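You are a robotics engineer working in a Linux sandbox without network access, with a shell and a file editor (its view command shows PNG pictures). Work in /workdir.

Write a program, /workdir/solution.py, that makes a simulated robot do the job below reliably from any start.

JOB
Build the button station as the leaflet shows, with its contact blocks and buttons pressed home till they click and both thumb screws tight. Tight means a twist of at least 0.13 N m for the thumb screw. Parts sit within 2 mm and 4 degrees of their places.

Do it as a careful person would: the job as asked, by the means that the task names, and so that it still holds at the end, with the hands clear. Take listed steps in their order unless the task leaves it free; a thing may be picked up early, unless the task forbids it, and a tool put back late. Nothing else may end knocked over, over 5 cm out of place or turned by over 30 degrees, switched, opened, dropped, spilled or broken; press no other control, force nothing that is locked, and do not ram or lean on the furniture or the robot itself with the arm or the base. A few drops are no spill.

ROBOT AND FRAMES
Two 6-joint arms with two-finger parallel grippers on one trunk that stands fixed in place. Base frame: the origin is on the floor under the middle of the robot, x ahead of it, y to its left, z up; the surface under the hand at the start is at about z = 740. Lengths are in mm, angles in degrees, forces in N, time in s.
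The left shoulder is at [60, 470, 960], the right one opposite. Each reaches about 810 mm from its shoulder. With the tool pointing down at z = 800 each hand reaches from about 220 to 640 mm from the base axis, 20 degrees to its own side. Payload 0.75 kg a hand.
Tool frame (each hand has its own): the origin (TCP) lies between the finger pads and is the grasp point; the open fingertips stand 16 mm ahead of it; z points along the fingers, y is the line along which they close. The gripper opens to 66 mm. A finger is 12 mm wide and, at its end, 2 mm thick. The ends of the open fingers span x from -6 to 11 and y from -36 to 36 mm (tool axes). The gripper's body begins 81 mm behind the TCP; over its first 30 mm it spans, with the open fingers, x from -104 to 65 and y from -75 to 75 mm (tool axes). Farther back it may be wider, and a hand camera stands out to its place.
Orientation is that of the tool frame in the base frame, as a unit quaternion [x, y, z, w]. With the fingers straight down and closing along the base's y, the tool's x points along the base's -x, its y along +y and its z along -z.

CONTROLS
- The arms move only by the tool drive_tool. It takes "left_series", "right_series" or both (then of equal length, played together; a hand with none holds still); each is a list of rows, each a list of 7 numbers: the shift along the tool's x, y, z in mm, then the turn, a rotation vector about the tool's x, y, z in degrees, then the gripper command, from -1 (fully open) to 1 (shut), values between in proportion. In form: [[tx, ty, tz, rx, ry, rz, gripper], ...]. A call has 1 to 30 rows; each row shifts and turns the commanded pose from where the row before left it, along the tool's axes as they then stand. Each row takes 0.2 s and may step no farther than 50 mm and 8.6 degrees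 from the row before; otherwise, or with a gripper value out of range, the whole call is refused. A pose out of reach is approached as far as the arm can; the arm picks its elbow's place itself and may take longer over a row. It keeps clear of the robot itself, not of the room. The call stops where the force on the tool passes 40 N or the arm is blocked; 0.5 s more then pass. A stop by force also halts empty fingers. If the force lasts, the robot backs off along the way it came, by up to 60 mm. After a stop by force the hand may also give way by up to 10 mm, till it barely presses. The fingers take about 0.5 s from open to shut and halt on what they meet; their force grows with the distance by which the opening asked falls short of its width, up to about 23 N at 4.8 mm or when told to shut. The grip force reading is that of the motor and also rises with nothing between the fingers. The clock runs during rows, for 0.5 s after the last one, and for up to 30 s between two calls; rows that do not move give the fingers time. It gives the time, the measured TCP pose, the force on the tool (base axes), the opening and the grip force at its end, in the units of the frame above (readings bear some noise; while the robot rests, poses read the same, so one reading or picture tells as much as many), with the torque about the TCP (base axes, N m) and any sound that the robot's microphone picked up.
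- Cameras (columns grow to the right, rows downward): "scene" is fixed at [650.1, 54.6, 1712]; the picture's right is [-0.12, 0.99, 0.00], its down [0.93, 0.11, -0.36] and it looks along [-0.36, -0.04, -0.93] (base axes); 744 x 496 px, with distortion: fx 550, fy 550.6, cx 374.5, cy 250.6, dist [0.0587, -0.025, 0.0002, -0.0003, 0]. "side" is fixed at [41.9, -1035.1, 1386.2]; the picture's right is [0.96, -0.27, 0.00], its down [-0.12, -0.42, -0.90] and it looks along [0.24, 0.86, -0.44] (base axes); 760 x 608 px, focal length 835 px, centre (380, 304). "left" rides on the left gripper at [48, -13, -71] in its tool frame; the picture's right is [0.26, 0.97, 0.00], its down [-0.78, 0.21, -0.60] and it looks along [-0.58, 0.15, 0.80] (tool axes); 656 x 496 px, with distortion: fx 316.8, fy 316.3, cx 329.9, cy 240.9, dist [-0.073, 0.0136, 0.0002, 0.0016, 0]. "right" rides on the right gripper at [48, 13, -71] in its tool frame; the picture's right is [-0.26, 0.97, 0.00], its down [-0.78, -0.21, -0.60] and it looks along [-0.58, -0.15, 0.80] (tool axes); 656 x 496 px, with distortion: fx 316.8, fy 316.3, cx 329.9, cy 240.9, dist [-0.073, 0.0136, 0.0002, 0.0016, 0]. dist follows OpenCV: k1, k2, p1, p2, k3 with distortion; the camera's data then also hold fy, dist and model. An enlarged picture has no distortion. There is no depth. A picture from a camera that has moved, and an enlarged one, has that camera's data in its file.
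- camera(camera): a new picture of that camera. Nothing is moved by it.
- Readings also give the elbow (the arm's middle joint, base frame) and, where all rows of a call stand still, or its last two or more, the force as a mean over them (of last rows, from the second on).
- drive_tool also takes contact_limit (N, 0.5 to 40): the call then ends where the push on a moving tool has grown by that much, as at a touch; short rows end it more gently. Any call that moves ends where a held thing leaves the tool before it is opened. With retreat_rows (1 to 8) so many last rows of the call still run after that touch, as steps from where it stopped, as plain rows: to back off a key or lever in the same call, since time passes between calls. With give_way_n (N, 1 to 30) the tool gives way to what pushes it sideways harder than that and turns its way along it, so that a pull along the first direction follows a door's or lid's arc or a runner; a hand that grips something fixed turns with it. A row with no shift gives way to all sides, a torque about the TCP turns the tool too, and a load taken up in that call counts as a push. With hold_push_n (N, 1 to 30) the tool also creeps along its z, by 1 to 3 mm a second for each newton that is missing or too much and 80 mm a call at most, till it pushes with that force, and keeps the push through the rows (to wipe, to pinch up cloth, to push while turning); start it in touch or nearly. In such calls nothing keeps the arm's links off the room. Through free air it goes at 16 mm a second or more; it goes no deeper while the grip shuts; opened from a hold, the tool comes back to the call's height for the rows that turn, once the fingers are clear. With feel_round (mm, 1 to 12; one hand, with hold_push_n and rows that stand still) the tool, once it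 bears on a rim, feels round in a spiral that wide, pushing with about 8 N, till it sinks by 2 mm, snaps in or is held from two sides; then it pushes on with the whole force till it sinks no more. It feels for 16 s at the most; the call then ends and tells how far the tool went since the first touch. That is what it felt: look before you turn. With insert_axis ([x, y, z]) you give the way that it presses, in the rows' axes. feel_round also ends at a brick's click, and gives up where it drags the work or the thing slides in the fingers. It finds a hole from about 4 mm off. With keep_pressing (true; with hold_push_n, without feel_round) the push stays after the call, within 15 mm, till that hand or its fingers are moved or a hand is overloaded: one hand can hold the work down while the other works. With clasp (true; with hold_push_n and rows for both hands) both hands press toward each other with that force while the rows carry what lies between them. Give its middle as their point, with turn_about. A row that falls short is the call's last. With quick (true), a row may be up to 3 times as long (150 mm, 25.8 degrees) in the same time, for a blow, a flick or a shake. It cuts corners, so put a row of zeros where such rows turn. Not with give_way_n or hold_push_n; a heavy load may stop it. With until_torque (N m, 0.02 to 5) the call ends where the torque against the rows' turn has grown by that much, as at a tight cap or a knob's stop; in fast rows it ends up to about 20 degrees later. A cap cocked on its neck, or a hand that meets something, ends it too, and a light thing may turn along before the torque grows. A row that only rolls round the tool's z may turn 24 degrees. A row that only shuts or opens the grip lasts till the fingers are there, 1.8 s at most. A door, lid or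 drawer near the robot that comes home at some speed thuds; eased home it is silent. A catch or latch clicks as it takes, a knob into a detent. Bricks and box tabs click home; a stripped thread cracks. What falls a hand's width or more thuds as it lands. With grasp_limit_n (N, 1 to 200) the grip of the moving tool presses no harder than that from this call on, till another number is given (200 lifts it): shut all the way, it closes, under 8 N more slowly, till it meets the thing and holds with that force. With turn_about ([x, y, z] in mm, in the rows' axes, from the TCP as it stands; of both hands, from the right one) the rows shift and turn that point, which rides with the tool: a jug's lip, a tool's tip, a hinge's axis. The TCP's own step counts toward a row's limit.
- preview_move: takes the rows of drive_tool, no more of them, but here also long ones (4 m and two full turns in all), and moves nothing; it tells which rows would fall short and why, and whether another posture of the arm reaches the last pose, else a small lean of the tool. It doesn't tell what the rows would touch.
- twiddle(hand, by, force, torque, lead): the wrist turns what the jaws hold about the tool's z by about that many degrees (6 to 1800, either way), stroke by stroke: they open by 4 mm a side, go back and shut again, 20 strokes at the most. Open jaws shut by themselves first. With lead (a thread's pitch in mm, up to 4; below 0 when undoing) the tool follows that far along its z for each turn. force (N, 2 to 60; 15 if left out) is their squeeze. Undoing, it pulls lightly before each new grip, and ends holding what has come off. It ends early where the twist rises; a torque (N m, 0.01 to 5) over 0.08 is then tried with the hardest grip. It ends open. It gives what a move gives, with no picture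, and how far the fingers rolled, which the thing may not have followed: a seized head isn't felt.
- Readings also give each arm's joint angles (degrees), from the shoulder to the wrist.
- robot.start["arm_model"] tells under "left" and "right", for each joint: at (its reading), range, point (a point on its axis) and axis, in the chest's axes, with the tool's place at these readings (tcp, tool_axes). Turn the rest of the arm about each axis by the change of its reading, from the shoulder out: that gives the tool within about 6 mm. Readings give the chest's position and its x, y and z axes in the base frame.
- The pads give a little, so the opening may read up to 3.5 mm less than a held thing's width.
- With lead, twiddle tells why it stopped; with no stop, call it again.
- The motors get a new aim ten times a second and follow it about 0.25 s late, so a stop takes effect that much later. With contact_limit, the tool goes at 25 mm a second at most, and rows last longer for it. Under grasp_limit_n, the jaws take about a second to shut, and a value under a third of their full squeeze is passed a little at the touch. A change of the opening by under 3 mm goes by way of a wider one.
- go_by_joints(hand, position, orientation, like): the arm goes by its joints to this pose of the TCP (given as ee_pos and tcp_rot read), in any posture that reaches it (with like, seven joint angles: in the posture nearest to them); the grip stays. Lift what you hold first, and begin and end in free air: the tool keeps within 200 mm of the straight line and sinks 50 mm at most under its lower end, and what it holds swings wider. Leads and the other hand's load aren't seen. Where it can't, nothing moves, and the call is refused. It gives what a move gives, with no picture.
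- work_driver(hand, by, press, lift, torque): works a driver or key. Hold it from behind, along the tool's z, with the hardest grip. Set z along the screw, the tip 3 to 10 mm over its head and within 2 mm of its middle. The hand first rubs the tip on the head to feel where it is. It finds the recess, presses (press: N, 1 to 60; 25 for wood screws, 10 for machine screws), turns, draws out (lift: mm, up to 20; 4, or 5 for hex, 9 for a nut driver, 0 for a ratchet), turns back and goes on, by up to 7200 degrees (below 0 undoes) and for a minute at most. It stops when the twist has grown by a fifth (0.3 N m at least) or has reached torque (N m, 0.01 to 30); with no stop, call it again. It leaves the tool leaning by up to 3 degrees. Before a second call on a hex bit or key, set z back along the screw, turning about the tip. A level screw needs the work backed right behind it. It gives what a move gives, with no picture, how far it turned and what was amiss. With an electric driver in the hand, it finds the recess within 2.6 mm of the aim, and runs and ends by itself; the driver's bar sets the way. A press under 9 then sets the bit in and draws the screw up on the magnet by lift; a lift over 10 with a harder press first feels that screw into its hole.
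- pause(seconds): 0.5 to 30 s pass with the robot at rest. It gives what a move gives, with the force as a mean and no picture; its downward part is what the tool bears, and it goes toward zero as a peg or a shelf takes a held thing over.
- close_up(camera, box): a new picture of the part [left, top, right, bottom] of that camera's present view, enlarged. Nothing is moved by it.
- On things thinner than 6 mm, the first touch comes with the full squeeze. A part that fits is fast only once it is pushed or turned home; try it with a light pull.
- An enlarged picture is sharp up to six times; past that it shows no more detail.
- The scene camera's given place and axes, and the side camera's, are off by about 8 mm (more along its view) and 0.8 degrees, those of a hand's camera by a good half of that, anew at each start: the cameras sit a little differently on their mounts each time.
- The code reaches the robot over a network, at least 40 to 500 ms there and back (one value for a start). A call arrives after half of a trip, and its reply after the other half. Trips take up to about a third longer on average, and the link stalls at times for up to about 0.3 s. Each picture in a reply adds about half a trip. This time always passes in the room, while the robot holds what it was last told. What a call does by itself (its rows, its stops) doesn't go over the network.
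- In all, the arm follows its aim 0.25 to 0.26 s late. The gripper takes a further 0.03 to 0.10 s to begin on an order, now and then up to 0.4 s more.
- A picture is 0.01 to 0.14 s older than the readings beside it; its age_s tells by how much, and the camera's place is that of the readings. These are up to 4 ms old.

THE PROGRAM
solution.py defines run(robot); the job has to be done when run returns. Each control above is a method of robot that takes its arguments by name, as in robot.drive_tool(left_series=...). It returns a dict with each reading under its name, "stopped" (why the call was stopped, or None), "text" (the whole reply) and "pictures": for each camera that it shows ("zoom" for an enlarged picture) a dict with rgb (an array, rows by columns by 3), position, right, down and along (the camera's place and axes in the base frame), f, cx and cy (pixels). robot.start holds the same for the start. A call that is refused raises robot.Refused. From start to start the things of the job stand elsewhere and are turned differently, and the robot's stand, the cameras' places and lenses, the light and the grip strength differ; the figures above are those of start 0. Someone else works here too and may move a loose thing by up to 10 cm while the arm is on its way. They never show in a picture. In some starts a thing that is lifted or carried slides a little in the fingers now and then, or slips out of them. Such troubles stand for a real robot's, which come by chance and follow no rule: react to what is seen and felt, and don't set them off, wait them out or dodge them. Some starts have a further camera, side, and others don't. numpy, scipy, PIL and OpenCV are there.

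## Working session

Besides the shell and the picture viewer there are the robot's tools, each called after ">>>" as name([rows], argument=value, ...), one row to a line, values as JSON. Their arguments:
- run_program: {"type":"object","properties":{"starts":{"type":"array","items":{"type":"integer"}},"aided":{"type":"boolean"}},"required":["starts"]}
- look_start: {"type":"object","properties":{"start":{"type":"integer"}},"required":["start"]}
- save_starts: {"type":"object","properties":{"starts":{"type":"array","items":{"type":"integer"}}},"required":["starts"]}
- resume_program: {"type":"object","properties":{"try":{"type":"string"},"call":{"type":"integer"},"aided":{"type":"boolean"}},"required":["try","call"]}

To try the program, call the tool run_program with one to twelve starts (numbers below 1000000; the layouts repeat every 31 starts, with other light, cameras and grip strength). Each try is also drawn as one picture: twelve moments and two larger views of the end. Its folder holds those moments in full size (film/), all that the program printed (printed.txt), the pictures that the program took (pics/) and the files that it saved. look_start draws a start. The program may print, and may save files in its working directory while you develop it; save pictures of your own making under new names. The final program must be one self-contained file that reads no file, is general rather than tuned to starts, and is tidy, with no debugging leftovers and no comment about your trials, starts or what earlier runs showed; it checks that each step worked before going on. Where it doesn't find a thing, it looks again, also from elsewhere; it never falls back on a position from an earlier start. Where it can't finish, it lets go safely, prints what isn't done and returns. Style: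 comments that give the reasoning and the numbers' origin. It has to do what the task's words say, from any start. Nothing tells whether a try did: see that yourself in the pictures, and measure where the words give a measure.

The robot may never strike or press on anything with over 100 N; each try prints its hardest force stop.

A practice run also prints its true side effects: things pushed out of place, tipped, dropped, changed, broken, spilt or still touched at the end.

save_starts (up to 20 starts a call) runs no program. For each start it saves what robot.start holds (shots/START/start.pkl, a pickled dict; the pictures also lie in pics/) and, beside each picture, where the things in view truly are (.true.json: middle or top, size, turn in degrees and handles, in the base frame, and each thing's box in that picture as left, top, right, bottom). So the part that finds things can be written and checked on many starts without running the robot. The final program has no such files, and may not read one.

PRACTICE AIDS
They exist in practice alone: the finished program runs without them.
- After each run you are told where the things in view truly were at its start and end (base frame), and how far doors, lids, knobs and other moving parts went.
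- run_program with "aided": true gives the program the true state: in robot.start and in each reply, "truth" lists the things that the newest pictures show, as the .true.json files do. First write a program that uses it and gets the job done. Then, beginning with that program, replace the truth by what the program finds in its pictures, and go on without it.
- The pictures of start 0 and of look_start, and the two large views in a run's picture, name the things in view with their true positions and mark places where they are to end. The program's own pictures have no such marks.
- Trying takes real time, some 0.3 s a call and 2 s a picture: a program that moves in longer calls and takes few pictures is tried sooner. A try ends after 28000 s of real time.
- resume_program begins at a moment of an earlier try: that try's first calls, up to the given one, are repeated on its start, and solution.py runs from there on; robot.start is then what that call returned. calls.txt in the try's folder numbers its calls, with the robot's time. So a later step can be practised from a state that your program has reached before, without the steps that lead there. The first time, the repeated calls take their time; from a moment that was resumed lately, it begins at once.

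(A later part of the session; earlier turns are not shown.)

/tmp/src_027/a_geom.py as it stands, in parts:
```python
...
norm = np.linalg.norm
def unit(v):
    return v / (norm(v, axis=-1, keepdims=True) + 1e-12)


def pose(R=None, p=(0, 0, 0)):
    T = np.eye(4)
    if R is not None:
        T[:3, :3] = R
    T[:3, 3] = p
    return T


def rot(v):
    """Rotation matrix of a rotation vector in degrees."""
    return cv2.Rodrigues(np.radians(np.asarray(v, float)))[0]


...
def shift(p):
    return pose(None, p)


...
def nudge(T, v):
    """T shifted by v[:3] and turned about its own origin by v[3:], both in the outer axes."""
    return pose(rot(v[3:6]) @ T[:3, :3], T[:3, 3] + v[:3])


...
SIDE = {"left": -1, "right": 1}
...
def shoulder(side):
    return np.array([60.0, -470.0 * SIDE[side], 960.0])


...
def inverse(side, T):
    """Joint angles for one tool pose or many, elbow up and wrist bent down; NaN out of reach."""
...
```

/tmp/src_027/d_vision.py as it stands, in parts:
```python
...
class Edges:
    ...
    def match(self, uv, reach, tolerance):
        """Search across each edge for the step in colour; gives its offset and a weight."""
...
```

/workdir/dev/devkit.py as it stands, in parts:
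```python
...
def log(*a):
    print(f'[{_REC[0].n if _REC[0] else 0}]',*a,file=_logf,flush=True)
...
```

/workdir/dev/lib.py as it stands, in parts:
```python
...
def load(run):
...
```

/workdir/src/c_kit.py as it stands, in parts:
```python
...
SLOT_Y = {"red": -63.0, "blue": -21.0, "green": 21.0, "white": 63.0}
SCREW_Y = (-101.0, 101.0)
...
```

```bash
cd /workdir; export OMP_NUM_THREADS=1; ls shots | head -50 | tr '\n' ' '; cat dev/pl1.py | head -30; sed -n 40,80p dev/lib.py; cat src/c_kit.py
```

```text
0 1 10 11 12 13 14 15 16 17 18 19 2 20 21 22 23 24 25 26 27 28 29 3 30 4 5 6 7 8 9 exec(open('/workdir/dev/det1.py').read().split("if __name__")[0])
TR=pickle.load(open('/workdir/dev/truth.pkl','rb'))
LF=pickle.load(open('/workdir/dev/leaflets.pkl','rb'))
def world_of(k,rng):
    w=World(None); tr=TR[k]; B=[t for t in tr if 'board' in t['name']][0]['centre']; w.x[:2]=B[:2]; w.table=np.array(B[:2])
    w.leaflet=w.board()@LF[k if k!=28 else 0]; sc=list(w.screws)
    for t in tr:
        kc=truth_kind(t)
        if not kc: continue
        kind,col=kc; p=sc.pop() if kind is SCREW else [p for p in w.parts if p.kind is kind and p.colour==col][0]
        if kind is COVER: R=rot(Z*(t['yaw']+90))
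        elif kind is BLOCK and t['tilt']>60: R=rot(Z*t['yaw'])@rot(90*X)
        elif kind is BLOCK:
            loc=np.array(t['centre'][:2])-B[:2]; i=(BOARD_HALF-abs(loc)).argmin(); R=rot(np.cross(Z,np.eye(3)[i]*np.sign(loc[i]))*t['tilt'])@rot(Z*(t['yaw']+90))
        else: R=rot(Z*(t['yaw']-90))@rot(Y*t['tilt'])
        mid=(kind.points.min(0)+kind.points.max(0))/2
        xy=np.array(t['centre'][:2])+(R@(kind.centre-mid))[:2]
        p.pose=kind.resting(R,xy,round(t['foot_top_z'][0])-.4 if kind is not SCREW or t['tilt']>100 else t['centre'][2]-9.75 if abs(t['tilt']-90)<1 else ground(w.fixed(),xy))
    return w
def seat_of(w,p):
    return shift([0,SLOT_Y[p.colour],FLOOR]) if p.kind is BLOCK else shift(LEDGE*Z) if p.kind is COVER else shift([0,SCREW_Y[w.screws.index(p)],24]) if p.kind is SCREW else shift([0,SLOT_Y[p.colour],38])
if __name__=='__main__':
  class Fake:
    start={f'{s}_{k}':v for s in SIDE for k,v in (('joint angles',[0.]*7),('finger_gap',66),('torque',[0,0,0]))}
  for k in map(int,sys.argv[1:]):
    job=Job(Fake()); w=world_of(k,None); w.robot=Fake(); job.world=w; job.failed={p:[] for p in w.parts}; job.arms={s:Arm(w,s) for s in SIDE}; out=[]; t0=time.time()
    for parts in (w.blocks,[w.cover],w.screws,w.buttons):
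        for i in range(20):
            todo=[p for p in parts if not p.done]
            if not todo: break
def sources(meshes, local):
    """for each local point: global vertex ids and t of the nearest edge"""
    off=np.cumsum([0]+[len(m.points) for m in meshes]); V=np.vstack([m.points for m in meshes])
    E=np.vstack([m.edges[:,:2]+o for m,o in zip(meshes,off)])
    a=V[E[:,0]].astype('f'); d=(V[E[:,1]]-V[E[:,0]]).astype('f'); loc=local.astype('f')
    t=np.clip((loc@d.T-(a*d).sum(1))/(d*d).sum(1),0,1)
    dist=sum((loc[:,None,k]-a[None,:,k]-t*d[None,:,k])**2 for k in range(3))
    i=dist.argmin(1)
    return E[i,0],E[i,1],t[np.arange(len(i)),i]
def dims_step(fits, make, D, keys, item=0, prior=1.0):
    """one Gauss-Newton step on the dimensions; fits are refined Fits"""
    M=make(D); V=np.vstack([m.points for m in M])
    dV=[(np.vstack([m.points for m in make({**D,k:D[k]+.01})])-V)/.01 for k in keys]
    H=np.eye(len(keys))/prior**2; g=np.zeros(len(keys))
    for f in fits:
        edges,uv,miss,w=f.detail
        _,J=f.linear(edges); items=f.place(f.x)
        A=np.einsum('ni,nik->nk',np.vstack([e.across for e in edges]),J)
        Bs=[]
        for e,it in zip(edges,items):
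            i0,i1,t=sources(M,e.local); p0=e.pixels(it); own=(np.isin(e.owner,item))[:,None]
            Bs.append(np.stack([((e.picture.project(e.points(it,own*.01*(d[i0]*(1-t[:,None])+d[i1]*t[:,None])))-p0)*e.across).sum(1)/.01 for d in dV],1))
        Bm=np.vstack(Bs)
        sigma=np.concatenate([np.hypot(0.5,0.2*e.picture.f/e.depth) for e in edges]); W=.25*w/sigma**2
        Haa=A.T*W@A+np.eye(A.shape[1]); Hab=A.T*W@Bm; ga=A.T*W@miss-f.x
        H+=Bm.T*W@Bm-Hab.T@np.linalg.solve(Haa,Hab); g+=Bm.T*W@miss-Hab.T@np.linalg.solve(Haa,ga)
    s=np.linalg.solve(H,g); sd=np.sqrt(np.diag(inv(H)))
    print(' '.join(f'{k}={D[k]+a:.2f}({b:.2f})' for k,a,b in zip(keys,s,sd)))
    return {**D,**{k:D[k]+a for k,a in zip(keys,s)}}
def survey(p, items, step=9):
    u,v=np.meshgrid(np.arange(4,p.size[0]-4,step),np.arange(4,p.size[1]-4,step)); uv=np.stack([u,v],-1).astype(float)
    d,o,pa,n=cast(items,p.rays(uv.reshape(-1,2)))
    return p.at(uv,p.raw).reshape(-1,3),o,pa,n
def mat_gain(p,items):
    c,o,pa,n=survey(p,items); m=(o>=0)&(pa==MATERIALS.index('mat')); c=c[m]
    c=c[(c[:,2]>1.2*c[:,0])&(c[:,2]>.22)]
    return np.median(c,0)/PAINT['mat'] if len(c)>50 else None
def boardpose(c,L):
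    for d in L[:c['n']+1][::-1]:
        for t in d['r'].get('truth',[]):
            if t['name']=='station kit board': return pose(rot([0,0,t['yaw']+90]),[*t['centre'][:2],0])


# ----------------------------------------------------------------------------------------------
# The kit and the hand. Sizes were measured on enlarged pictures.
# ----------------------------------------------------------------------------------------------

# The board's frame has the base frame's axes and lies on the floor under the middle of the board.
TABLE_Z, BOARD_Z = 740.0, 748.6
BOARD_HALF = np.array([140.0, 320.0])
# The table's near edge, and how far to either side of the board's middle it is free for work.
TABLE_EDGE, TABLE_SIDE = -210.0, 550.0
POSTS = [np.array([100.0, y, BOARD_Z]) for y in (-170.0, 170.0)]
STATION = np.array([-60.0, 0.0, BOARD_Z])

# The station's frame lies in the middle of the base's underside, with y toward the cable gland.
# The leaflet's order from the gland on is white, green, blue, and red in the yellow ring.
SLOT_Y = {"red": -63.0, "blue": -21.0, "green": 21.0, "white": 63.0}
SCREW_Y = (-101.0, 101.0)
FLOOR, POCKET_TOP, LEDGE, RIM, COVER_TOP = 3.0, 9.7, 16.0, 22.0, 52.0

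BOARD = [slab([(*BOARD_HALF, 0, TABLE_Z, "wood"), (*BOARD_HALF, 0, 748.1, "wood"),
               (134.2, 314.2, 0, 748.1, "mat"), (134.2, 314.2, 0, BOARD_Z, "mat"),
               (0, 0, 0, BOARD_Z, "mat")])]
BOARD += [lathe([(16, 0, "wood"), (16, 3, "wood"), (9, 3, "wood"), (9, 46, "wood"),
                 (3.5, 46, "hole"), (0, 46, "hole")], post) for post in POSTS]
BOARD += [box(hx, hy, 0, 6.9, "wood", STATION + [sx * x, sy * y, 0])
          for hx, hy, x, y in ((4.9, 18.3, 34.8, 108.5), (7.8, 4.9, 22.1, 121.9))
          for sx in (1, -1) for sy in (1, -1)]

BASE = [slab([(29, 116, 5, 0, "rim"), (29, 116, 5, LEDGE, "rim"), (25.5, 112.5, 3, LEDGE, "rim"),
              (25.5, 112.5, 3, RIM, "rim"), (22.4, 109.4, 2, RIM, "inside"),
              (22.4, 109.4, 2, FLOOR, "inside"), (0, 0, 0, FLOOR, "inside")], n=4),
        lathe([(7.5, 0, "black"), (7.5, 13, "black"), (4, 18, "black"), (0, 18, "black")],
              [0, 116, 9], 12, rot(-90 * X))]
BASE += [slab([(20.4, 12.4, 0, FLOOR, "inside"), (20.4, 12.4, 0, POCKET_TOP, "inside"),
               (17.1, 9.1, 0, POCKET_TOP, "inside"), (17.1, 9.1, 0, FLOOR, "inside")], y * Y)
         for y in SLOT_Y.values()]
BASE += [lathe([(6.9, FLOOR, "brass"), (6.9, 21.6, "brass"), (0, 21.6, "brass")], y * Y)
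         for y in SCREW_Y]

# The leaflet's frame lies in the middle of its foot; it leans back by 30 degrees. The four
# largest red dots printed on it serve to find it.
LEAFLET = [Mesh([[[153 * s, y, 265 * s] for s in np.linspace(0, 1, 28)] + [[196, y, 0]]
                 for y in (-210, 210)], ["paper"])]
LEAFLET_DOTS = np.array([[34, -165, 60], [51, -9, 90], [43, 129, 75], [103, 29, 181]])


def block_meshes(colour):
    return [slab([(0, 0, 0, 0, "black"), (17, 8.9, 0, 0, "black"), (17, 8.9, 0, 11.7, colour),
                  (17, 8.9, 0, 27.5, colour), (0, 0, 0, 27.5, colour)]),
            box(3.9, 2.9, 27.5, 30.5, colour),
            *(lathe([(3.07, 28.1, "steel"), (0, 28.1, "steel")], x * X, 12) for x in (-11.1, 11.1))]


def button_meshes(colour):
    return [lathe([(0, 0, "black"), (9.8, 0, "black"), (10.8, 1.5, "black"), (10.8, 14, "steel"),
                   (14.4, 14, "steel"), (14.4, 23, "steel"), (11.7, 23, colour),
                   (11.7, 28.2, colour), (9.7, 28.7, colour), (0, 29, colour)])]


def mushroom_meshes(colour):
    return [lathe([(0, 0, "black"), (9.7, 0, "black"), (10.7, 1.5, "black"), (10.7, 14, "black"),
                   (14.3, 14, "black"), (14.3, 22, colour), (17.8, 22, colour), (17.8, 31.9, colour),
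                   (12, 35.2, colour), (0, 37, colour)])]


def screw_meshes(colour):
    return [lathe([(0, 0, "steel"), (1.4, 0, "steel"), (2.2, 1, "steel"), (2.2, 42, "steel")], n=8),
            lathe([(0, 42, colour), (5.8, 42, colour), (5.8, 46, colour), (9.75, 46, colour),
                   (9.75, 57.8, colour), (0, 57.8, colour)], n=16)]


def cover_meshes(colour):
    def disc(radius, y, paint, z=35.7):
        return lathe([(radius, z, paint), (0, z, paint)], y * Y)
    return ([slab([(29, 116, 5, 0.6, colour), (29, 116, 5, 34.1, colour),
                   (27.5, 114.5, 3.5, 35.6, colour), (0, 0, 0, 35.6, colour)], n=4),
             disc(20.45, SLOT_Y["red"], "yellow", 35.65)]
            + [disc(10.9, y, "hole") for y in SLOT_Y.values()] + [disc(2.75, y, "hole") for y in SCREW_Y])


class Kind:
    """A sort of part. Its frame lies in the middle of its underside, as it sits in the station.

    centre: the point by which it is looked for.
    rests: how it can lie, as (rotation vector, the yaw after which it looks the same again).
    spins: the turns about its own z that leave it as it is.
    """

    def __init__(self, make, colours, centre, rests, spins):
        self.meshes = {colour: make(colour) for colour in colours}
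        self.shape = self.meshes[colours[0]]
        self.points = np.vstack([m.points for m in self.shape])
        self.centre, self.rests = np.array(centre, float), rests
        self.radius = norm(self.points - self.centre, axis=1).max()
        self.spins = np.array([turn(Z * a) for a in spins])
        self.round = len(spins) > 2

    def resting(self, R, xy, z):
        """The pose with this rotation that has its centre over xy and its lowest point at z."""
        return pose(R, [*(xy - (R @ self.centre)[:2]), z - (self.points @ R[2]).min()])

    def likest(self, T, other):
        """Of the poses that look the same as T, the one turned least from another."""
        if self.round:
            return pose(align(other[:3, 2], T[:3, 2]) @ other[:3, :3], T[:3, 3])
        return max(T @ self.spins, key=lambda S: S[:3, 0] @ other[:3, 0])


EVERY_WAY = range(0, 360, 15)
BLOCK = Kind(block_meshes, list(SLOT_Y), 15 * Z,
             [(0 * X, 180), (90 * X, 360), (90 * Y, 360), (180 * X, 180)], (0, 180))
BUTTON = Kind(button_meshes, ["blue", "green", "white"], 18 * Z,
              [(0 * Y, 1), (74 * Y, 360), (180 * Y, 1)], EVERY_WAY)
MUSHROOM = Kind(mushroom_meshes, ["red"], 22 * Z, [(0 * Y, 1), (71 * Y, 360), (163 * Y, 360)], EVERY_WAY)
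SCREW = Kind(screw_meshes, ["black"], 52 * Z, [(90 * Y, 360), (80 * Y, 360), (180 * Y, 1)], EVERY_WAY)
COVER = Kind(cover_meshes, ["cover"], [0, SLOT_Y["red"], 35], [(0 * X, 360)], (0,))


def finger_meshes(sign):
    """A finger's wedge, and the part behind it. Its tip touches the plane y = 0."""
    def loft(*sections):
        rings = [np.array([(x1, y0, z), (x1, y1, z), (x0, y1, z), (x0, y0, z)])[::sign] * [1, sign, 1]
                 for z, x0, x1, y0, y1 in sections]
        return [Mesh(rings + [np.tile(rings[-1].mean(0), (4, 1))], ["finger"] * len(rings))]
    return (loft((-35, -20, 18.3, 5.1, 24.5), (16, -1.8, 8.2, 0, 1.8)),
            loft((-80, -34, 30, 6, 33), (-54, -34, 34, 6, 33), (-40, -22.5, 20.5, 5.2, 27.5),
                 (-33.5, -20.2, 18.7, 4.6, 24.5)))


FINGERS = {sign: finger_meshes(sign) for sign in (1, -1)}
# Generous boxes round upper arm, forearm and hand, by the number of the joint that carries them.
LIMBS = {1: [box(75, 60, 0, 350, "finger", 25 * X)], 2: [box(60, 60, 0, 350, "finger")],
         5: [box(105, 90, -210, 25, "finger", -20 * X)]}
# Where each hand's camera is said to sit, in its tool frame.
MOUNT = {side: pose(Rotation.from_matrix([[-0.2567 * s, -0.7753, -0.5771], [0.9665, -0.206 * s, -0.1531 * s],
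                                          [0, -0.597, 0.8022]]).as_matrix(), [47.9, 12.75 * s, -71.4])
         for side, s in SIDE.items()}
```

```bash
cd /workdir; export OMP_NUM_THREADS=1; python - <<'E'
exec(open('/workdir/dev/lib.py').read())
TR=pickle.load(open('/workdir/dev/truth.pkl','rb'))
def el(p,lean=0):
    side=min(SIDE,key=lambda s:norm(shoulder(s)-p))
    T=pose(rot(180*Y),p); l=unit(np.cross(Z,shoulder(side)-p))
    return inverse(side,nudge(T,np.r_[0,0,0,lean*l])@shift(-16*Z))[2]
for k in range(31):
    B=[t for t in TR[k] if 'board' in t['name']][0]['centre']
    out=[]
    for y,z in [(y,748.6+14+48) for y in SCREW_Y]+[(y,748.6+38+29) for y in SLOT_Y.values()]:
        p=np.array([B[0]-60,B[1]+y,z]); out.append(el(p))
    print(k,B[:2],np.round(out))
p=np.array([445,0,815.])
for dz in (0,15,30,45): print(dz,[round(float(el(p+dz*Z,l)),0) for l in (0,4,8,12,16,20)])
E
```

```text
0 [405.0, -30.0] [96. 82. 87. 76. 62. 71.]
1 [505.0, 20.0] [60. 72. 45. nan 44. 61.]
2 [505.0, 70.0] [39. 83. nan 48. 63. 74.]
3 [455.0, -30.0] [86. 71. 77. 65. 48. 58.]
4 [455.0, -80.0] [96. 54. 88. 79. 67. 52.]
5 [455.0, 20.0] [74. 84. 62. 44. 61. 74.]
6 [455.0, 20.0] [74. 84. 62. 44. 61. 74.]
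7 [455.0, -30.0] [86. 71. 77. 65. 48. 58.]
8 [455.0, 20.0] [74. 84. 62. 44. 61. 74.]
9 [455.0, -130.0] [104.  57.  98.  90.  81.  70.]
10 [455.0, 120.0] [ 53. 103.  67.  78.  88.  96.]
11 [455.0, -80.0] [96. 54. 88. 79. 67. 52.]
12 [455.0, 20.0] [74. 84. 62. 44. 61. 74.]
13 [505.0, 70.0] [39. 83. nan 48. 63. 74.]
14 [455.0, 20.0] [74. 84. 62. 44. 61. 74.]
15 [405.0, 70.0] [ 70. 104.  62.  75.  87.  96.]
16 [455.0, -30.0] [86. 71. 77. 65. 48. 58.]
17 [455.0, 20.0] [74. 84. 62. 44. 61. 74.]
18 [455.0, -130.0] [104.  57.  98.  90.  81.  70.]
19 [455.0, 70.0] [58. 94. 47. 64. 76. 86.]
20 [505.0, 20.0] [60. 72. 45. nan 44. 61.]
21 [455.0, 70.0] [58. 94. 47. 64. 76. 86.]
22 [455.0, 70.0] [58. 94. 47. 64. 76. 86.]
23 [455.0, 120.0] [ 53. 103.  67.  78.  88.  96.]
24 [455.0, -130.0] [104.  57.  98.  90.  81.  70.]
25 [455.0, -80.0] [96. 54. 88. 79. 67. 52.]
26 [455.0, -180.0] [111.  73. 106.  99.  92.  83.]
27 [455.0, 120.0] [ 53. 103.  67.  78.  88.  96.]
28 [455.0, 20.0] [74. 84. 62. 44. 61. 74.]
29 [455.0, 20.0] [74. 84. 62. 44. 61. 74.]
30 [455.0, 120.0] [ 53. 103.  67.  78.  88.  96.]
0 [nan, 31.0, 44.0, 53.0, 60.0, 66.0]
15 [nan, 29.0, 42.0, 52.0, 59.0, 66.0]
30 [nan, 26.0, 41.0, 50.0, 58.0, 65.0]
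45 [nan, 21.0, 39.0, 49.0, 57.0, 64.0]
```

```bash
cd /workdir; grep -n 'red button' runs/030_start166/log.txt | head -12 | cut -c1-200; N=$(grep -m1 'entered red button' runs/030_start166/log.txt | sed 's/^\[\([0-9]*\)\].*/\1/'); awk -F'[][]' -v A=$((N-18)) -v B=$((N+10)) '$2>=A && $2<=B' runs/030_start166/log.txt | grep -v ' learn ' | cut -c1-200; grep -h 'entered [a-z]* button' runs/0{25,26,27,28,29,30}_*/log.txt | awk '{print $5=="snap"?"snap":"none", int($NF+100.5)-100}' | sort | uniq -c | sort -k2,2 -k3,3n
```

```text
27:[30] SURVEY [('red block', ([332, 197, 764], 0)), ('blue block', ([628, 81, 749], 90)), ('green block', ([553, 139, 764], 0)), ('white block', ([388, 146, 764], 1)), ('cover', ([531, -139, 783], 0)
298:[537] MOVE red button   right final 7.4 w 35.6 tilt 51 20 at [ 436. -494.  769.]  cpu 201
301:[539] found red button [('red', 246, 0.6, 71), ('red', 244, 0.61, 71), ('red', 240, 0.58, 71)] [-1.  -2.3  0.3]
302:[539] MOVE red button checked  right final 7.7 w 35.6 tilt 51 20 at [ 438. -496.  769.]  cpu 202
308:[549] entered red button  e [-0.4 -1.7  0.1 -0.1  0.7 -0.2] z 1.0
311:[555] measure red button [ 1.5 -3.7  6.6 -0.1  0.2  1.3] sup 0.08 z 44.6
312:[555] TROUBLE the red button is not where it was put 
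314:[569] SURVEY [('red button', ([402, -139, 822], 0)), ('blue button', ([591, -279, 767], 0))]
315:[569] MOVE red button   right final 0.0 w 35.6 tilt 0 0 at [ 403. -136.  839.]  cpu 213
317:[571] found red button [] None
319:[573] found red button [] None
320:[573] TROUBLE the red button is not where it was 
[537] measure white button [-0.6 -0.2  0.1 -0.1  1.   0.9] sup 0.69 z 38.1
[537] MOVE red button   right final 7.4 w 35.6 tilt 51 20 at [ 436. -494.  769.]  cpu 201
[539] found red button [('red', 246, 0.6, 71), ('red', 244, 0.61, 71), ('red', 240, 0.58, 71)] [-1.  -2.3  0.3]
[539] MOVE red button checked  right final 7.7 w 35.6 tilt 51 20 at [ 438. -496.  769.]  cpu 202
[543] take off [-0.   0.4 -0.6 -1.   0.8  0.4]
[546] aim [  5.4   1.1 -12.8] [13.9  0.   1.2  0.  -0.8 -1.9  0.2] sup 0.47
[548] aim [1.1 0.7 0.9] [ 1.   0.  -0.   0.  -0.1 -0.2 -0.1] sup 0.44
[549] entered red button  e [-0.4 -1.7  0.1 -0.1  0.7 -0.2] z 1.0
[555] measure red button [ 1.5 -3.7  6.6 -0.1  0.2  1.3] sup 0.08 z 44.6
[555] TROUBLE the red button is not where it was put 
      4 none -2
     21 none -1
     22 none 0
     14 none 1
      6 none 2
      5 none 3
      1 none 4
      1 none 7
      1 none 8
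      1 none 9
      1 none 10
      2 none 12
      2 none 13
      3 none 16
      2 snap -2
     23 snap -1
     23 snap 0
      4 snap 1
      1 snap 2
```

```bash
cd /workdir; cat src/d_vision.py; cat dev/det1.py
```

```text
# ----------------------------------------------------------------------------------------------
# Pictures, and fitting the shapes' edges to them
# ----------------------------------------------------------------------------------------------

class Picture:
    """A picture without distortion, its colours scaled by the camera's gain."""

    def __init__(self, data, gain=None):
        self.f, self.c = float(data["f"]), np.array([data["cx"], data["cy"]]) - 0.5
        self.told = pose(np.column_stack([data["right"], data["down"], data["along"]]),
                         data["position"])
        self.told[:3, :3] = Rotation.from_matrix(self.told[:3, :3]).as_matrix()
        self.pose = self.told
        rgb = np.asarray(data["rgb"], np.float32) / 255
        self.size = np.array(rgb.shape[1::-1])
        self.valid = np.ones(rgb.shape[:2], np.uint8)
        if "dist" in data:
            K = np.array([[self.f, 0, self.c[0]], [0, self.f, self.c[1]], [0, 0, 1]])
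            lens = K * [[1, 1, 1], [1, data.get("fy", self.f) / self.f, 1], [1, 1, 1]]
            maps = cv2.initUndistortRectifyMap(lens, np.asarray(data["dist"], float), None, K,
                                               tuple(self.size.tolist()), cv2.CV_32FC1)
            rgb = cv2.remap(rgb, *maps, cv2.INTER_CUBIC, borderMode=cv2.BORDER_REPLICATE)
            self.valid = cv2.remap(self.valid, *maps, cv2.INTER_NEAREST)
        self.raw = np.maximum(rgb, 0)
        self.set_gain(np.ones(3) if gain is None else gain)

    def set_gain(self, gain):
        self.gain = gain
        self.rgb = cv2.GaussianBlur(self.raw / gain.astype(np.float32), (0, 0), 0.7)

    def project(self, points):
        return points[..., :2] / np.maximum(points[..., 2:], 1.0) * self.f + self.c

    def pixel(self, points):
        return self.project(apply(inv(self.pose), points))

    def rays(self, uv):
        return np.concatenate([(uv - self.c) / self.f, np.ones_like(uv[..., :1])], -1)

    def contains(self, uv, margin=3):
        return np.all((uv > margin) & (uv < self.size - 1 - margin), -1)

    def at(self, uv, image=None):
        """Colours at pixel positions (rows by columns by 2)."""
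        return cv2.remap(self.rgb if image is None else image, uv.astype(np.float32), None,
                         cv2.INTER_LINEAR, borderMode=cv2.BORDER_REPLICATE)

    def look(self, paint, normal):
        """The colour to expect: the light comes from above, so sides are darker than tops."""
        shade = 0.65 + 0.35 * np.maximum(normal @ self.pose[2, :3], -0.4)
        return np.minimum(COLOURS[paint] * shade[..., None], 1 / self.gain)

    def draw(self, items, uv):
        """For a grid of pixels: the number of the item seen there, its paint and its normal."""
        _, owner, paint, normal = cast(items, self.rays(uv.reshape(-1, 2)))
        normal[owner < 0] = self.pose[2, :3]
        return owner.reshape(uv.shape[:2]), paint.reshape(uv.shape[:2]), normal.reshape(*uv.shape[:2], 3)

    def grid(self, step):
        return np.stack(np.meshgrid(*(np.arange(step / 2, n - 1, step) for n in self.size)), -1)

    def on_level(self, uv, z):
        """Where the rays through these pixels meet the height z; far off if they never do."""
        ways = self.rays(uv) @ self.pose[:3, :3].T
        return self.pose[:3, 3] + ways * (z - self.pose[2, 3]) / np.minimum(ways[..., 2:], -0.02)


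def mismatch(seen, expected):
    """How unlike two colours are, in squared standard deviations.

    Shade changes brightness by a third or so, but hardly the shares of red, green and blue.
    """
    seen, expected = seen + 0.06, expected + 0.06
    a, b = seen.sum(-1, keepdims=True), expected.sum(-1, keepdims=True)
    return ((seen / a - expected / b) ** 2).sum(-1) / 0.05 ** 2 + np.log(a / b)[..., 0] ** 2 / 0.33 ** 2


class Edges:
    """Points on the visible edges of some items, with the colours expected on either side."""

    def __init__(self, picture, items, used, spacing):
        owners, local, ways = [], [], []
        for k in used:
            meshes, T = items[k]
            eye = inv(T)[:3, 3]
            for m in meshes:
                facing = ((eye - m.points[m.faces[:, 0]]) * m.normals).sum(1) > 0
                a, b = facing[m.edges[:, 2]], facing[m.edges[:, 3]]
                e = m.edges[(a != b) | (a & m.sharp)]
                p, way = m.points[e[:, 0]], m.points[e[:, 1]] - m.points[e[:, 0]]
                ends = apply(T, np.stack([p, p + way]))
                reach = np.maximum(ends[..., 2].mean(0), 60)
                length = norm(np.cross(unit(ends.mean(0)), ends[1] - ends[0]), axis=1)
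                # Spread the points evenly along the edges laid end to end.
                run = np.r_[0, np.cumsum(length * picture.f / reach)]
                s = np.arange(spacing / 2, run[-1], spacing)
                i = np.searchsorted(run, s) - 1
                local.append(p[i] + way[i] * ((s - run[i]) / np.diff(run)[i])[:, None])
                ways.append(unit(way[i]))
                owners.append(np.full(len(i), k))
        self.owner, self.local = np.concatenate(owners), np.vstack(local)
        points = self.points(items)
        uv = picture.project(points)
        way = unit(picture.project(self.points(items, np.vstack(ways) * 0.1)) - uv)
        keep = np.flatnonzero(picture.contains(uv, 5) & (points[:, 2] > 15))
        uv, z, across = uv[keep], points[keep, 2], way[keep, ::-1] * [1, -1]
        probes = np.vstack([uv - 1.8 * across, uv + 1.8 * across])
        depth, owner, paint, normal = cast(items, picture.rays(probes))
        normal[owner < 0] = picture.pose[2, :3]
        sides = picture.look(paint, normal).reshape(2, -1, 3)
        depth, owner = depth.reshape(2, -1), owner.reshape(2, -1)
        # An edge is hidden if something else is nearer on one side, or its own item on both.
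        nearer = depth < z - 1.5 - 4 * z / picture.f
        hidden = nearer.all(0) | (nearer & (owner != self.owner[keep])).any(0)
        step = sides[1] - sides[0]
        good = ~hidden & (norm(step, axis=1) > 0.12)
        # Which of two faces of one paint is the lighter depends on shadows.
        self.either = ((paint[:len(z)] == paint[len(z):]) & (owner[0] == owner[1]))[good]
        self.owner, self.local = self.owner[keep][good], self.local[keep][good]
        self.across, self.sides, self.step = across[good], sides[:, good], step[good]
        self.picture, self.depth = picture, z[good]

    def points(self, items, offset=0):
        T = np.array([item[1] for item in items])[self.owner]
        return np.einsum("nij,nj->ni", T[:, :3, :3], self.local + offset) + T[:, :3, 3]

    def pixels(self, items):
        return self.picture.project(self.points(items))

    def match(self, uv, reach, tolerance):
        """Search across each edge for the step in colour; gives its offset and a weight."""
        s = np.arange(-reach - 4, reach + 5)
        line = uv[:, None] + s[:, None] * self.across[:, None]
        beside = self.across[:, None, ::-1] * [1.5, -1.5]
        colour = sum(self.picture.at(line + k * beside) for k in (-1, 0, 1)) / 3
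        slope = np.einsum("nsc,nc->ns", colour[:, 2:] - colour[:, :-2], unit(self.step))
        slope = np.where(self.either[:, None], np.maximum(slope, -0.7 * slope), slope)
        before, here, after = slope[:, 2:-4], slope[:, 3:-3], slope[:, 4:-2]
        # The hand's shadow may dim both sides alike, to less than half.
        a, b = colour[:, 1:-7], colour[:, 7:-1]
        dim = np.clip((a + b).sum(-1) / self.sides.sum((0, 2))[:, None], 0.45, 1)[..., None]
        unlike = mismatch(a, dim * self.sides[0][:, None]) + mismatch(b, dim * self.sides[1][:, None])
        strength = np.clip(here / (0.2 * dim[..., 0] * norm(self.step, axis=1)[:, None] + 0.015), 0, 1)
        quality = strength ** 2 / (1 + (unlike / tolerance) ** 2) * ((here >= before) & (here > after))
        quality *= self.picture.contains(line[:, 4:-4])
        merit = quality * np.sqrt(np.abs(here)) * np.exp(-(s[4:-4] / reach) ** 2)
        i, best = np.arange(len(uv)), merit.argmax(1)
        a, b, c = before[i, best], here[i, best], after[i, best]
        return s[4:-4][best] + 0.5 * (c - a) / np.maximum(2 * b - a - c, 1e-6), quality[i, best]


class Fit:
    """Finds n numbers x so that the items of place(x) line up with the pictures.

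    place(x) gives for each picture a list of (meshes, pose in the camera's frame). The first
    `used` of them are fitted and the others only hide them or lie behind. x is scaled so that 1 is
    what each number may well be off by; that keeps what a picture cannot tell near its guess.
    """

    def __init__(self, pictures, place, n, used=1, spacing=7, tolerance=7):
        self.pictures, self.place, self.used, self.spacing = pictures, place, used, spacing
        self.tolerance = tolerance      # of the colours' mismatch
        self.x = np.zeros(n)
        self.support, self.count, self.information = 0.0, 0, np.eye(n)

    def edges(self, spacing):
        return [Edges(p, items, range(self.used), spacing)
                for p, items in zip(self.pictures, self.place(self.x))]

    def linear(self, edges):
        """Where the edge points show, and how they move with x."""
        def pixels(x):
            return np.vstack([e.pixels(items) for e, items in zip(edges, self.place(x))])
        uv = pixels(self.x)
        return uv, np.stack([pixels(self.x + 0.01 * d) - uv for d in np.eye(len(self.x))], 2) * 100

    def search(self, rounds=5, tries=600):
        """For a poor guess: try many x on blurred gradients, narrowing round the best ones."""
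        rng = np.random.default_rng(0)
        picture, spread = self.pictures[0], np.eye(len(self.x))
        for _ in range(rounds):
            e = self.edges(self.spacing * 2)[0]
            if len(e.owner) < 8:
                break
            uv, J = self.linear([e])
            pick = rng.permutation(len(uv))[:220]
            steps = rng.multivariate_normal(0 * self.x, spread, tries)
            moves = np.einsum("nik,tk->tni", J[pick], steps)
            blur = float(np.clip(0.25 * moves.std(), 1.0, 6.0))
            soft = cv2.GaussianBlur(picture.rgb, (0, 0), blur)
            spots = uv[pick] + moves
            a, b = (picture.at(spots + k * 1.3 * blur * e.across[pick], soft) for k in (-1, 1))
            agree = np.clip(((b - a) * e.step[pick]).sum(-1) / (e.step[pick] ** 2).sum(-1), -0.1, 0.5)
            unlike = mismatch(a, e.sides[0, pick]) + mismatch(b, e.sides[1, pick])
            score = (agree / (1 + unlike / 10) * picture.contains(spots)).mean(1)
            score *= np.exp(-0.01 * ((self.x + steps) ** 2).sum(1))
            best = steps[np.argsort(-score)[:tries // 25]]
            self.x = self.x + best[:5].mean(0)
            spread = np.cov(best.T) + 0.1 * spread
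        return self

    def refine(self, reaches=(10, 5, 3)):
        """Robust least squares on the edges found within a shrinking reach (pixels)."""
        for reach in reaches:
            edges = [e for e in self.edges(self.spacing)]
            self.count = sum(len(e.owner) for e in edges)
            if self.count < 6:
                self.support = 0.0
                break
            uv, J = self.linear(edges)
            parts = np.split(uv, np.cumsum([len(e.owner) for e in edges])[:-1])
            found = [e.match(p, reach, self.tolerance) for e, p in zip(edges, parts) if len(p)]
            offset, quality = (np.concatenate(v) for v in zip(*found))
            A = np.einsum("ni,nik->nk", np.vstack([e.across for e in edges]), J)
            # An edge is good to half a pixel, and the shapes to a fifth of a millimetre.
            sigma = np.concatenate([np.hypot(0.5, 0.2 * e.picture.f / e.depth) for e in edges])
            step = 0 * self.x
            for width in np.geomspace(reach, 1.5, 6):
                miss = offset - A @ step
                weight = quality / (1 + (miss / np.maximum(width, 1.5 * sigma)) ** 2) ** 2
                # Neighbouring points err alike, so each counts for a quarter only.
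                W = A.T * (0.25 * weight / sigma ** 2)
                self.information = W @ A + np.eye(len(step))
                step = np.linalg.solve(self.information, W @ offset - self.x)
            self.x = self.x + step
            self.support = float(weight.mean())
            self.detail = edges, uv + J @ step, offset - A @ step, weight
        return self
exec(open('/workdir/dev/lib.py').read())
def truth_kind(t):
    n=t['name']
    return (BLOCK,n.split()[0]) if 'block' in n else (MUSHROOM,'red') if n=='red button' else (BUTTON,n.split()[0]) if 'button' in n and 'station' not in n else (SCREW,'black') if 'screw' in n else (COVER,'cover') if 'cover' in n else None
NAME={BLOCK:'K',BUTTON:'B',MUSHROOM:'M',SCREW:'S',COVER:'C'}
def setup(s):
    L=load(f'009_start{s}'); w=World(None); p=w.develop('scene',picdata(L[3])); t0=time.time()
    ok=w.find_board(p); w.balance(p); w.find_leaflet(p); w.table_edge=w.x[0]+TABLE_EDGE
    tr={(t['name'],tuple(t['centre'])):t for c in L for t in c['r'].get('truth',[])}
    tr=list({(t['name'],tuple(np.round(np.array(t['centre'])/20))):t for t in tr.values()}.values())
    return L,w,p,ok,tr
if __name__=='__main__':
  for s in (32,35,36,37,40,42,43,44,46,47,51,54):
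    t0=time.time(); L,w,p,ok,tr=setup(s); W=boardpose(L[3],L); lf=[t for t in tr if 'leaflet' in t['name']]
    print(s,ok,round(w.last_fit.support,2),w.x[:3]-[*W[:2,3],0],(apply(w.leaflet,[99,0,0])[:2]-lf[0]['centre'][:2],heading(w.leaflet[:,0])-lf[0]['yaw']-90) if lf else '',round(time.time()-t0,1),end=' ')
    t0=time.time(); T=[w.develop('scene',picdata(c)) for c in L[4:]]
    print([ (int(w.learn(t)),round(w.last_fit.support,2)) for t in T[1:3]+T[5:7]],w.x[:3]-[*W[:2,3],0],w.x[3:6],round(time.time()-t0,1))
```

```bash
cd /workdir; python - <<'E'
import glob,re,collections
st=collections.defaultdict(list)
for f in sorted(glob.glob('runs/02[4-9]_*/log.txt')+glob.glob('runs/030_*/log.txt')):
    cur=None
    for l in open(f):
        m=re.match(r'\[\d+\] MOVE (\w+) (button|contact block) (checked)? ?(held)? (\w+) final \S+ w (\S+) tilt (\d+) (\d+)',l)
        if m: cur=(('mush' if m[1]=='red' else 'button') if m[2]=='button' else 'block', 5*round(int(m[8])/5))
        m=re.match(r'\[\d+\] entered (\w+) (button|contact block) (\w*) e .* z (\S+)',l)
        if m and cur: st[cur].append((m[3]=='snap',float(m[4])))
for k in sorted(st): v=st[k]; print(k,len(v),'snap',sum(a for a,b in v),'high',[b for a,b in v if b>4])
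E
```

```text
('block', 0) 42 snap 42 high []
('block', 5) 19 snap 19 high []
('block', 10) 4 snap 4 high []
('block', 15) 5 snap 5 high []
('block', 20) 1 snap 1 high []
('button', 0) 25 snap 16 high [15.5, 15.9]
('button', 5) 11 snap 6 high [10.3, 15.5, 11.9]
('button', 10) 18 snap 11 high [12.9, 8.9, 7.5, 12.7, 12.4]
('button', 15) 10 snap 3 high []
('button', 20) 4 snap 1 high []
('button', 25) 1 snap 0 high []
('mush', 0) 11 snap 10 high []
('mush', 5) 1 snap 1 high []
('mush', 10) 3 snap 3 high []
('mush', 15) 2 snap 2 high []
('mush', 20) 1 snap 0 high []
```

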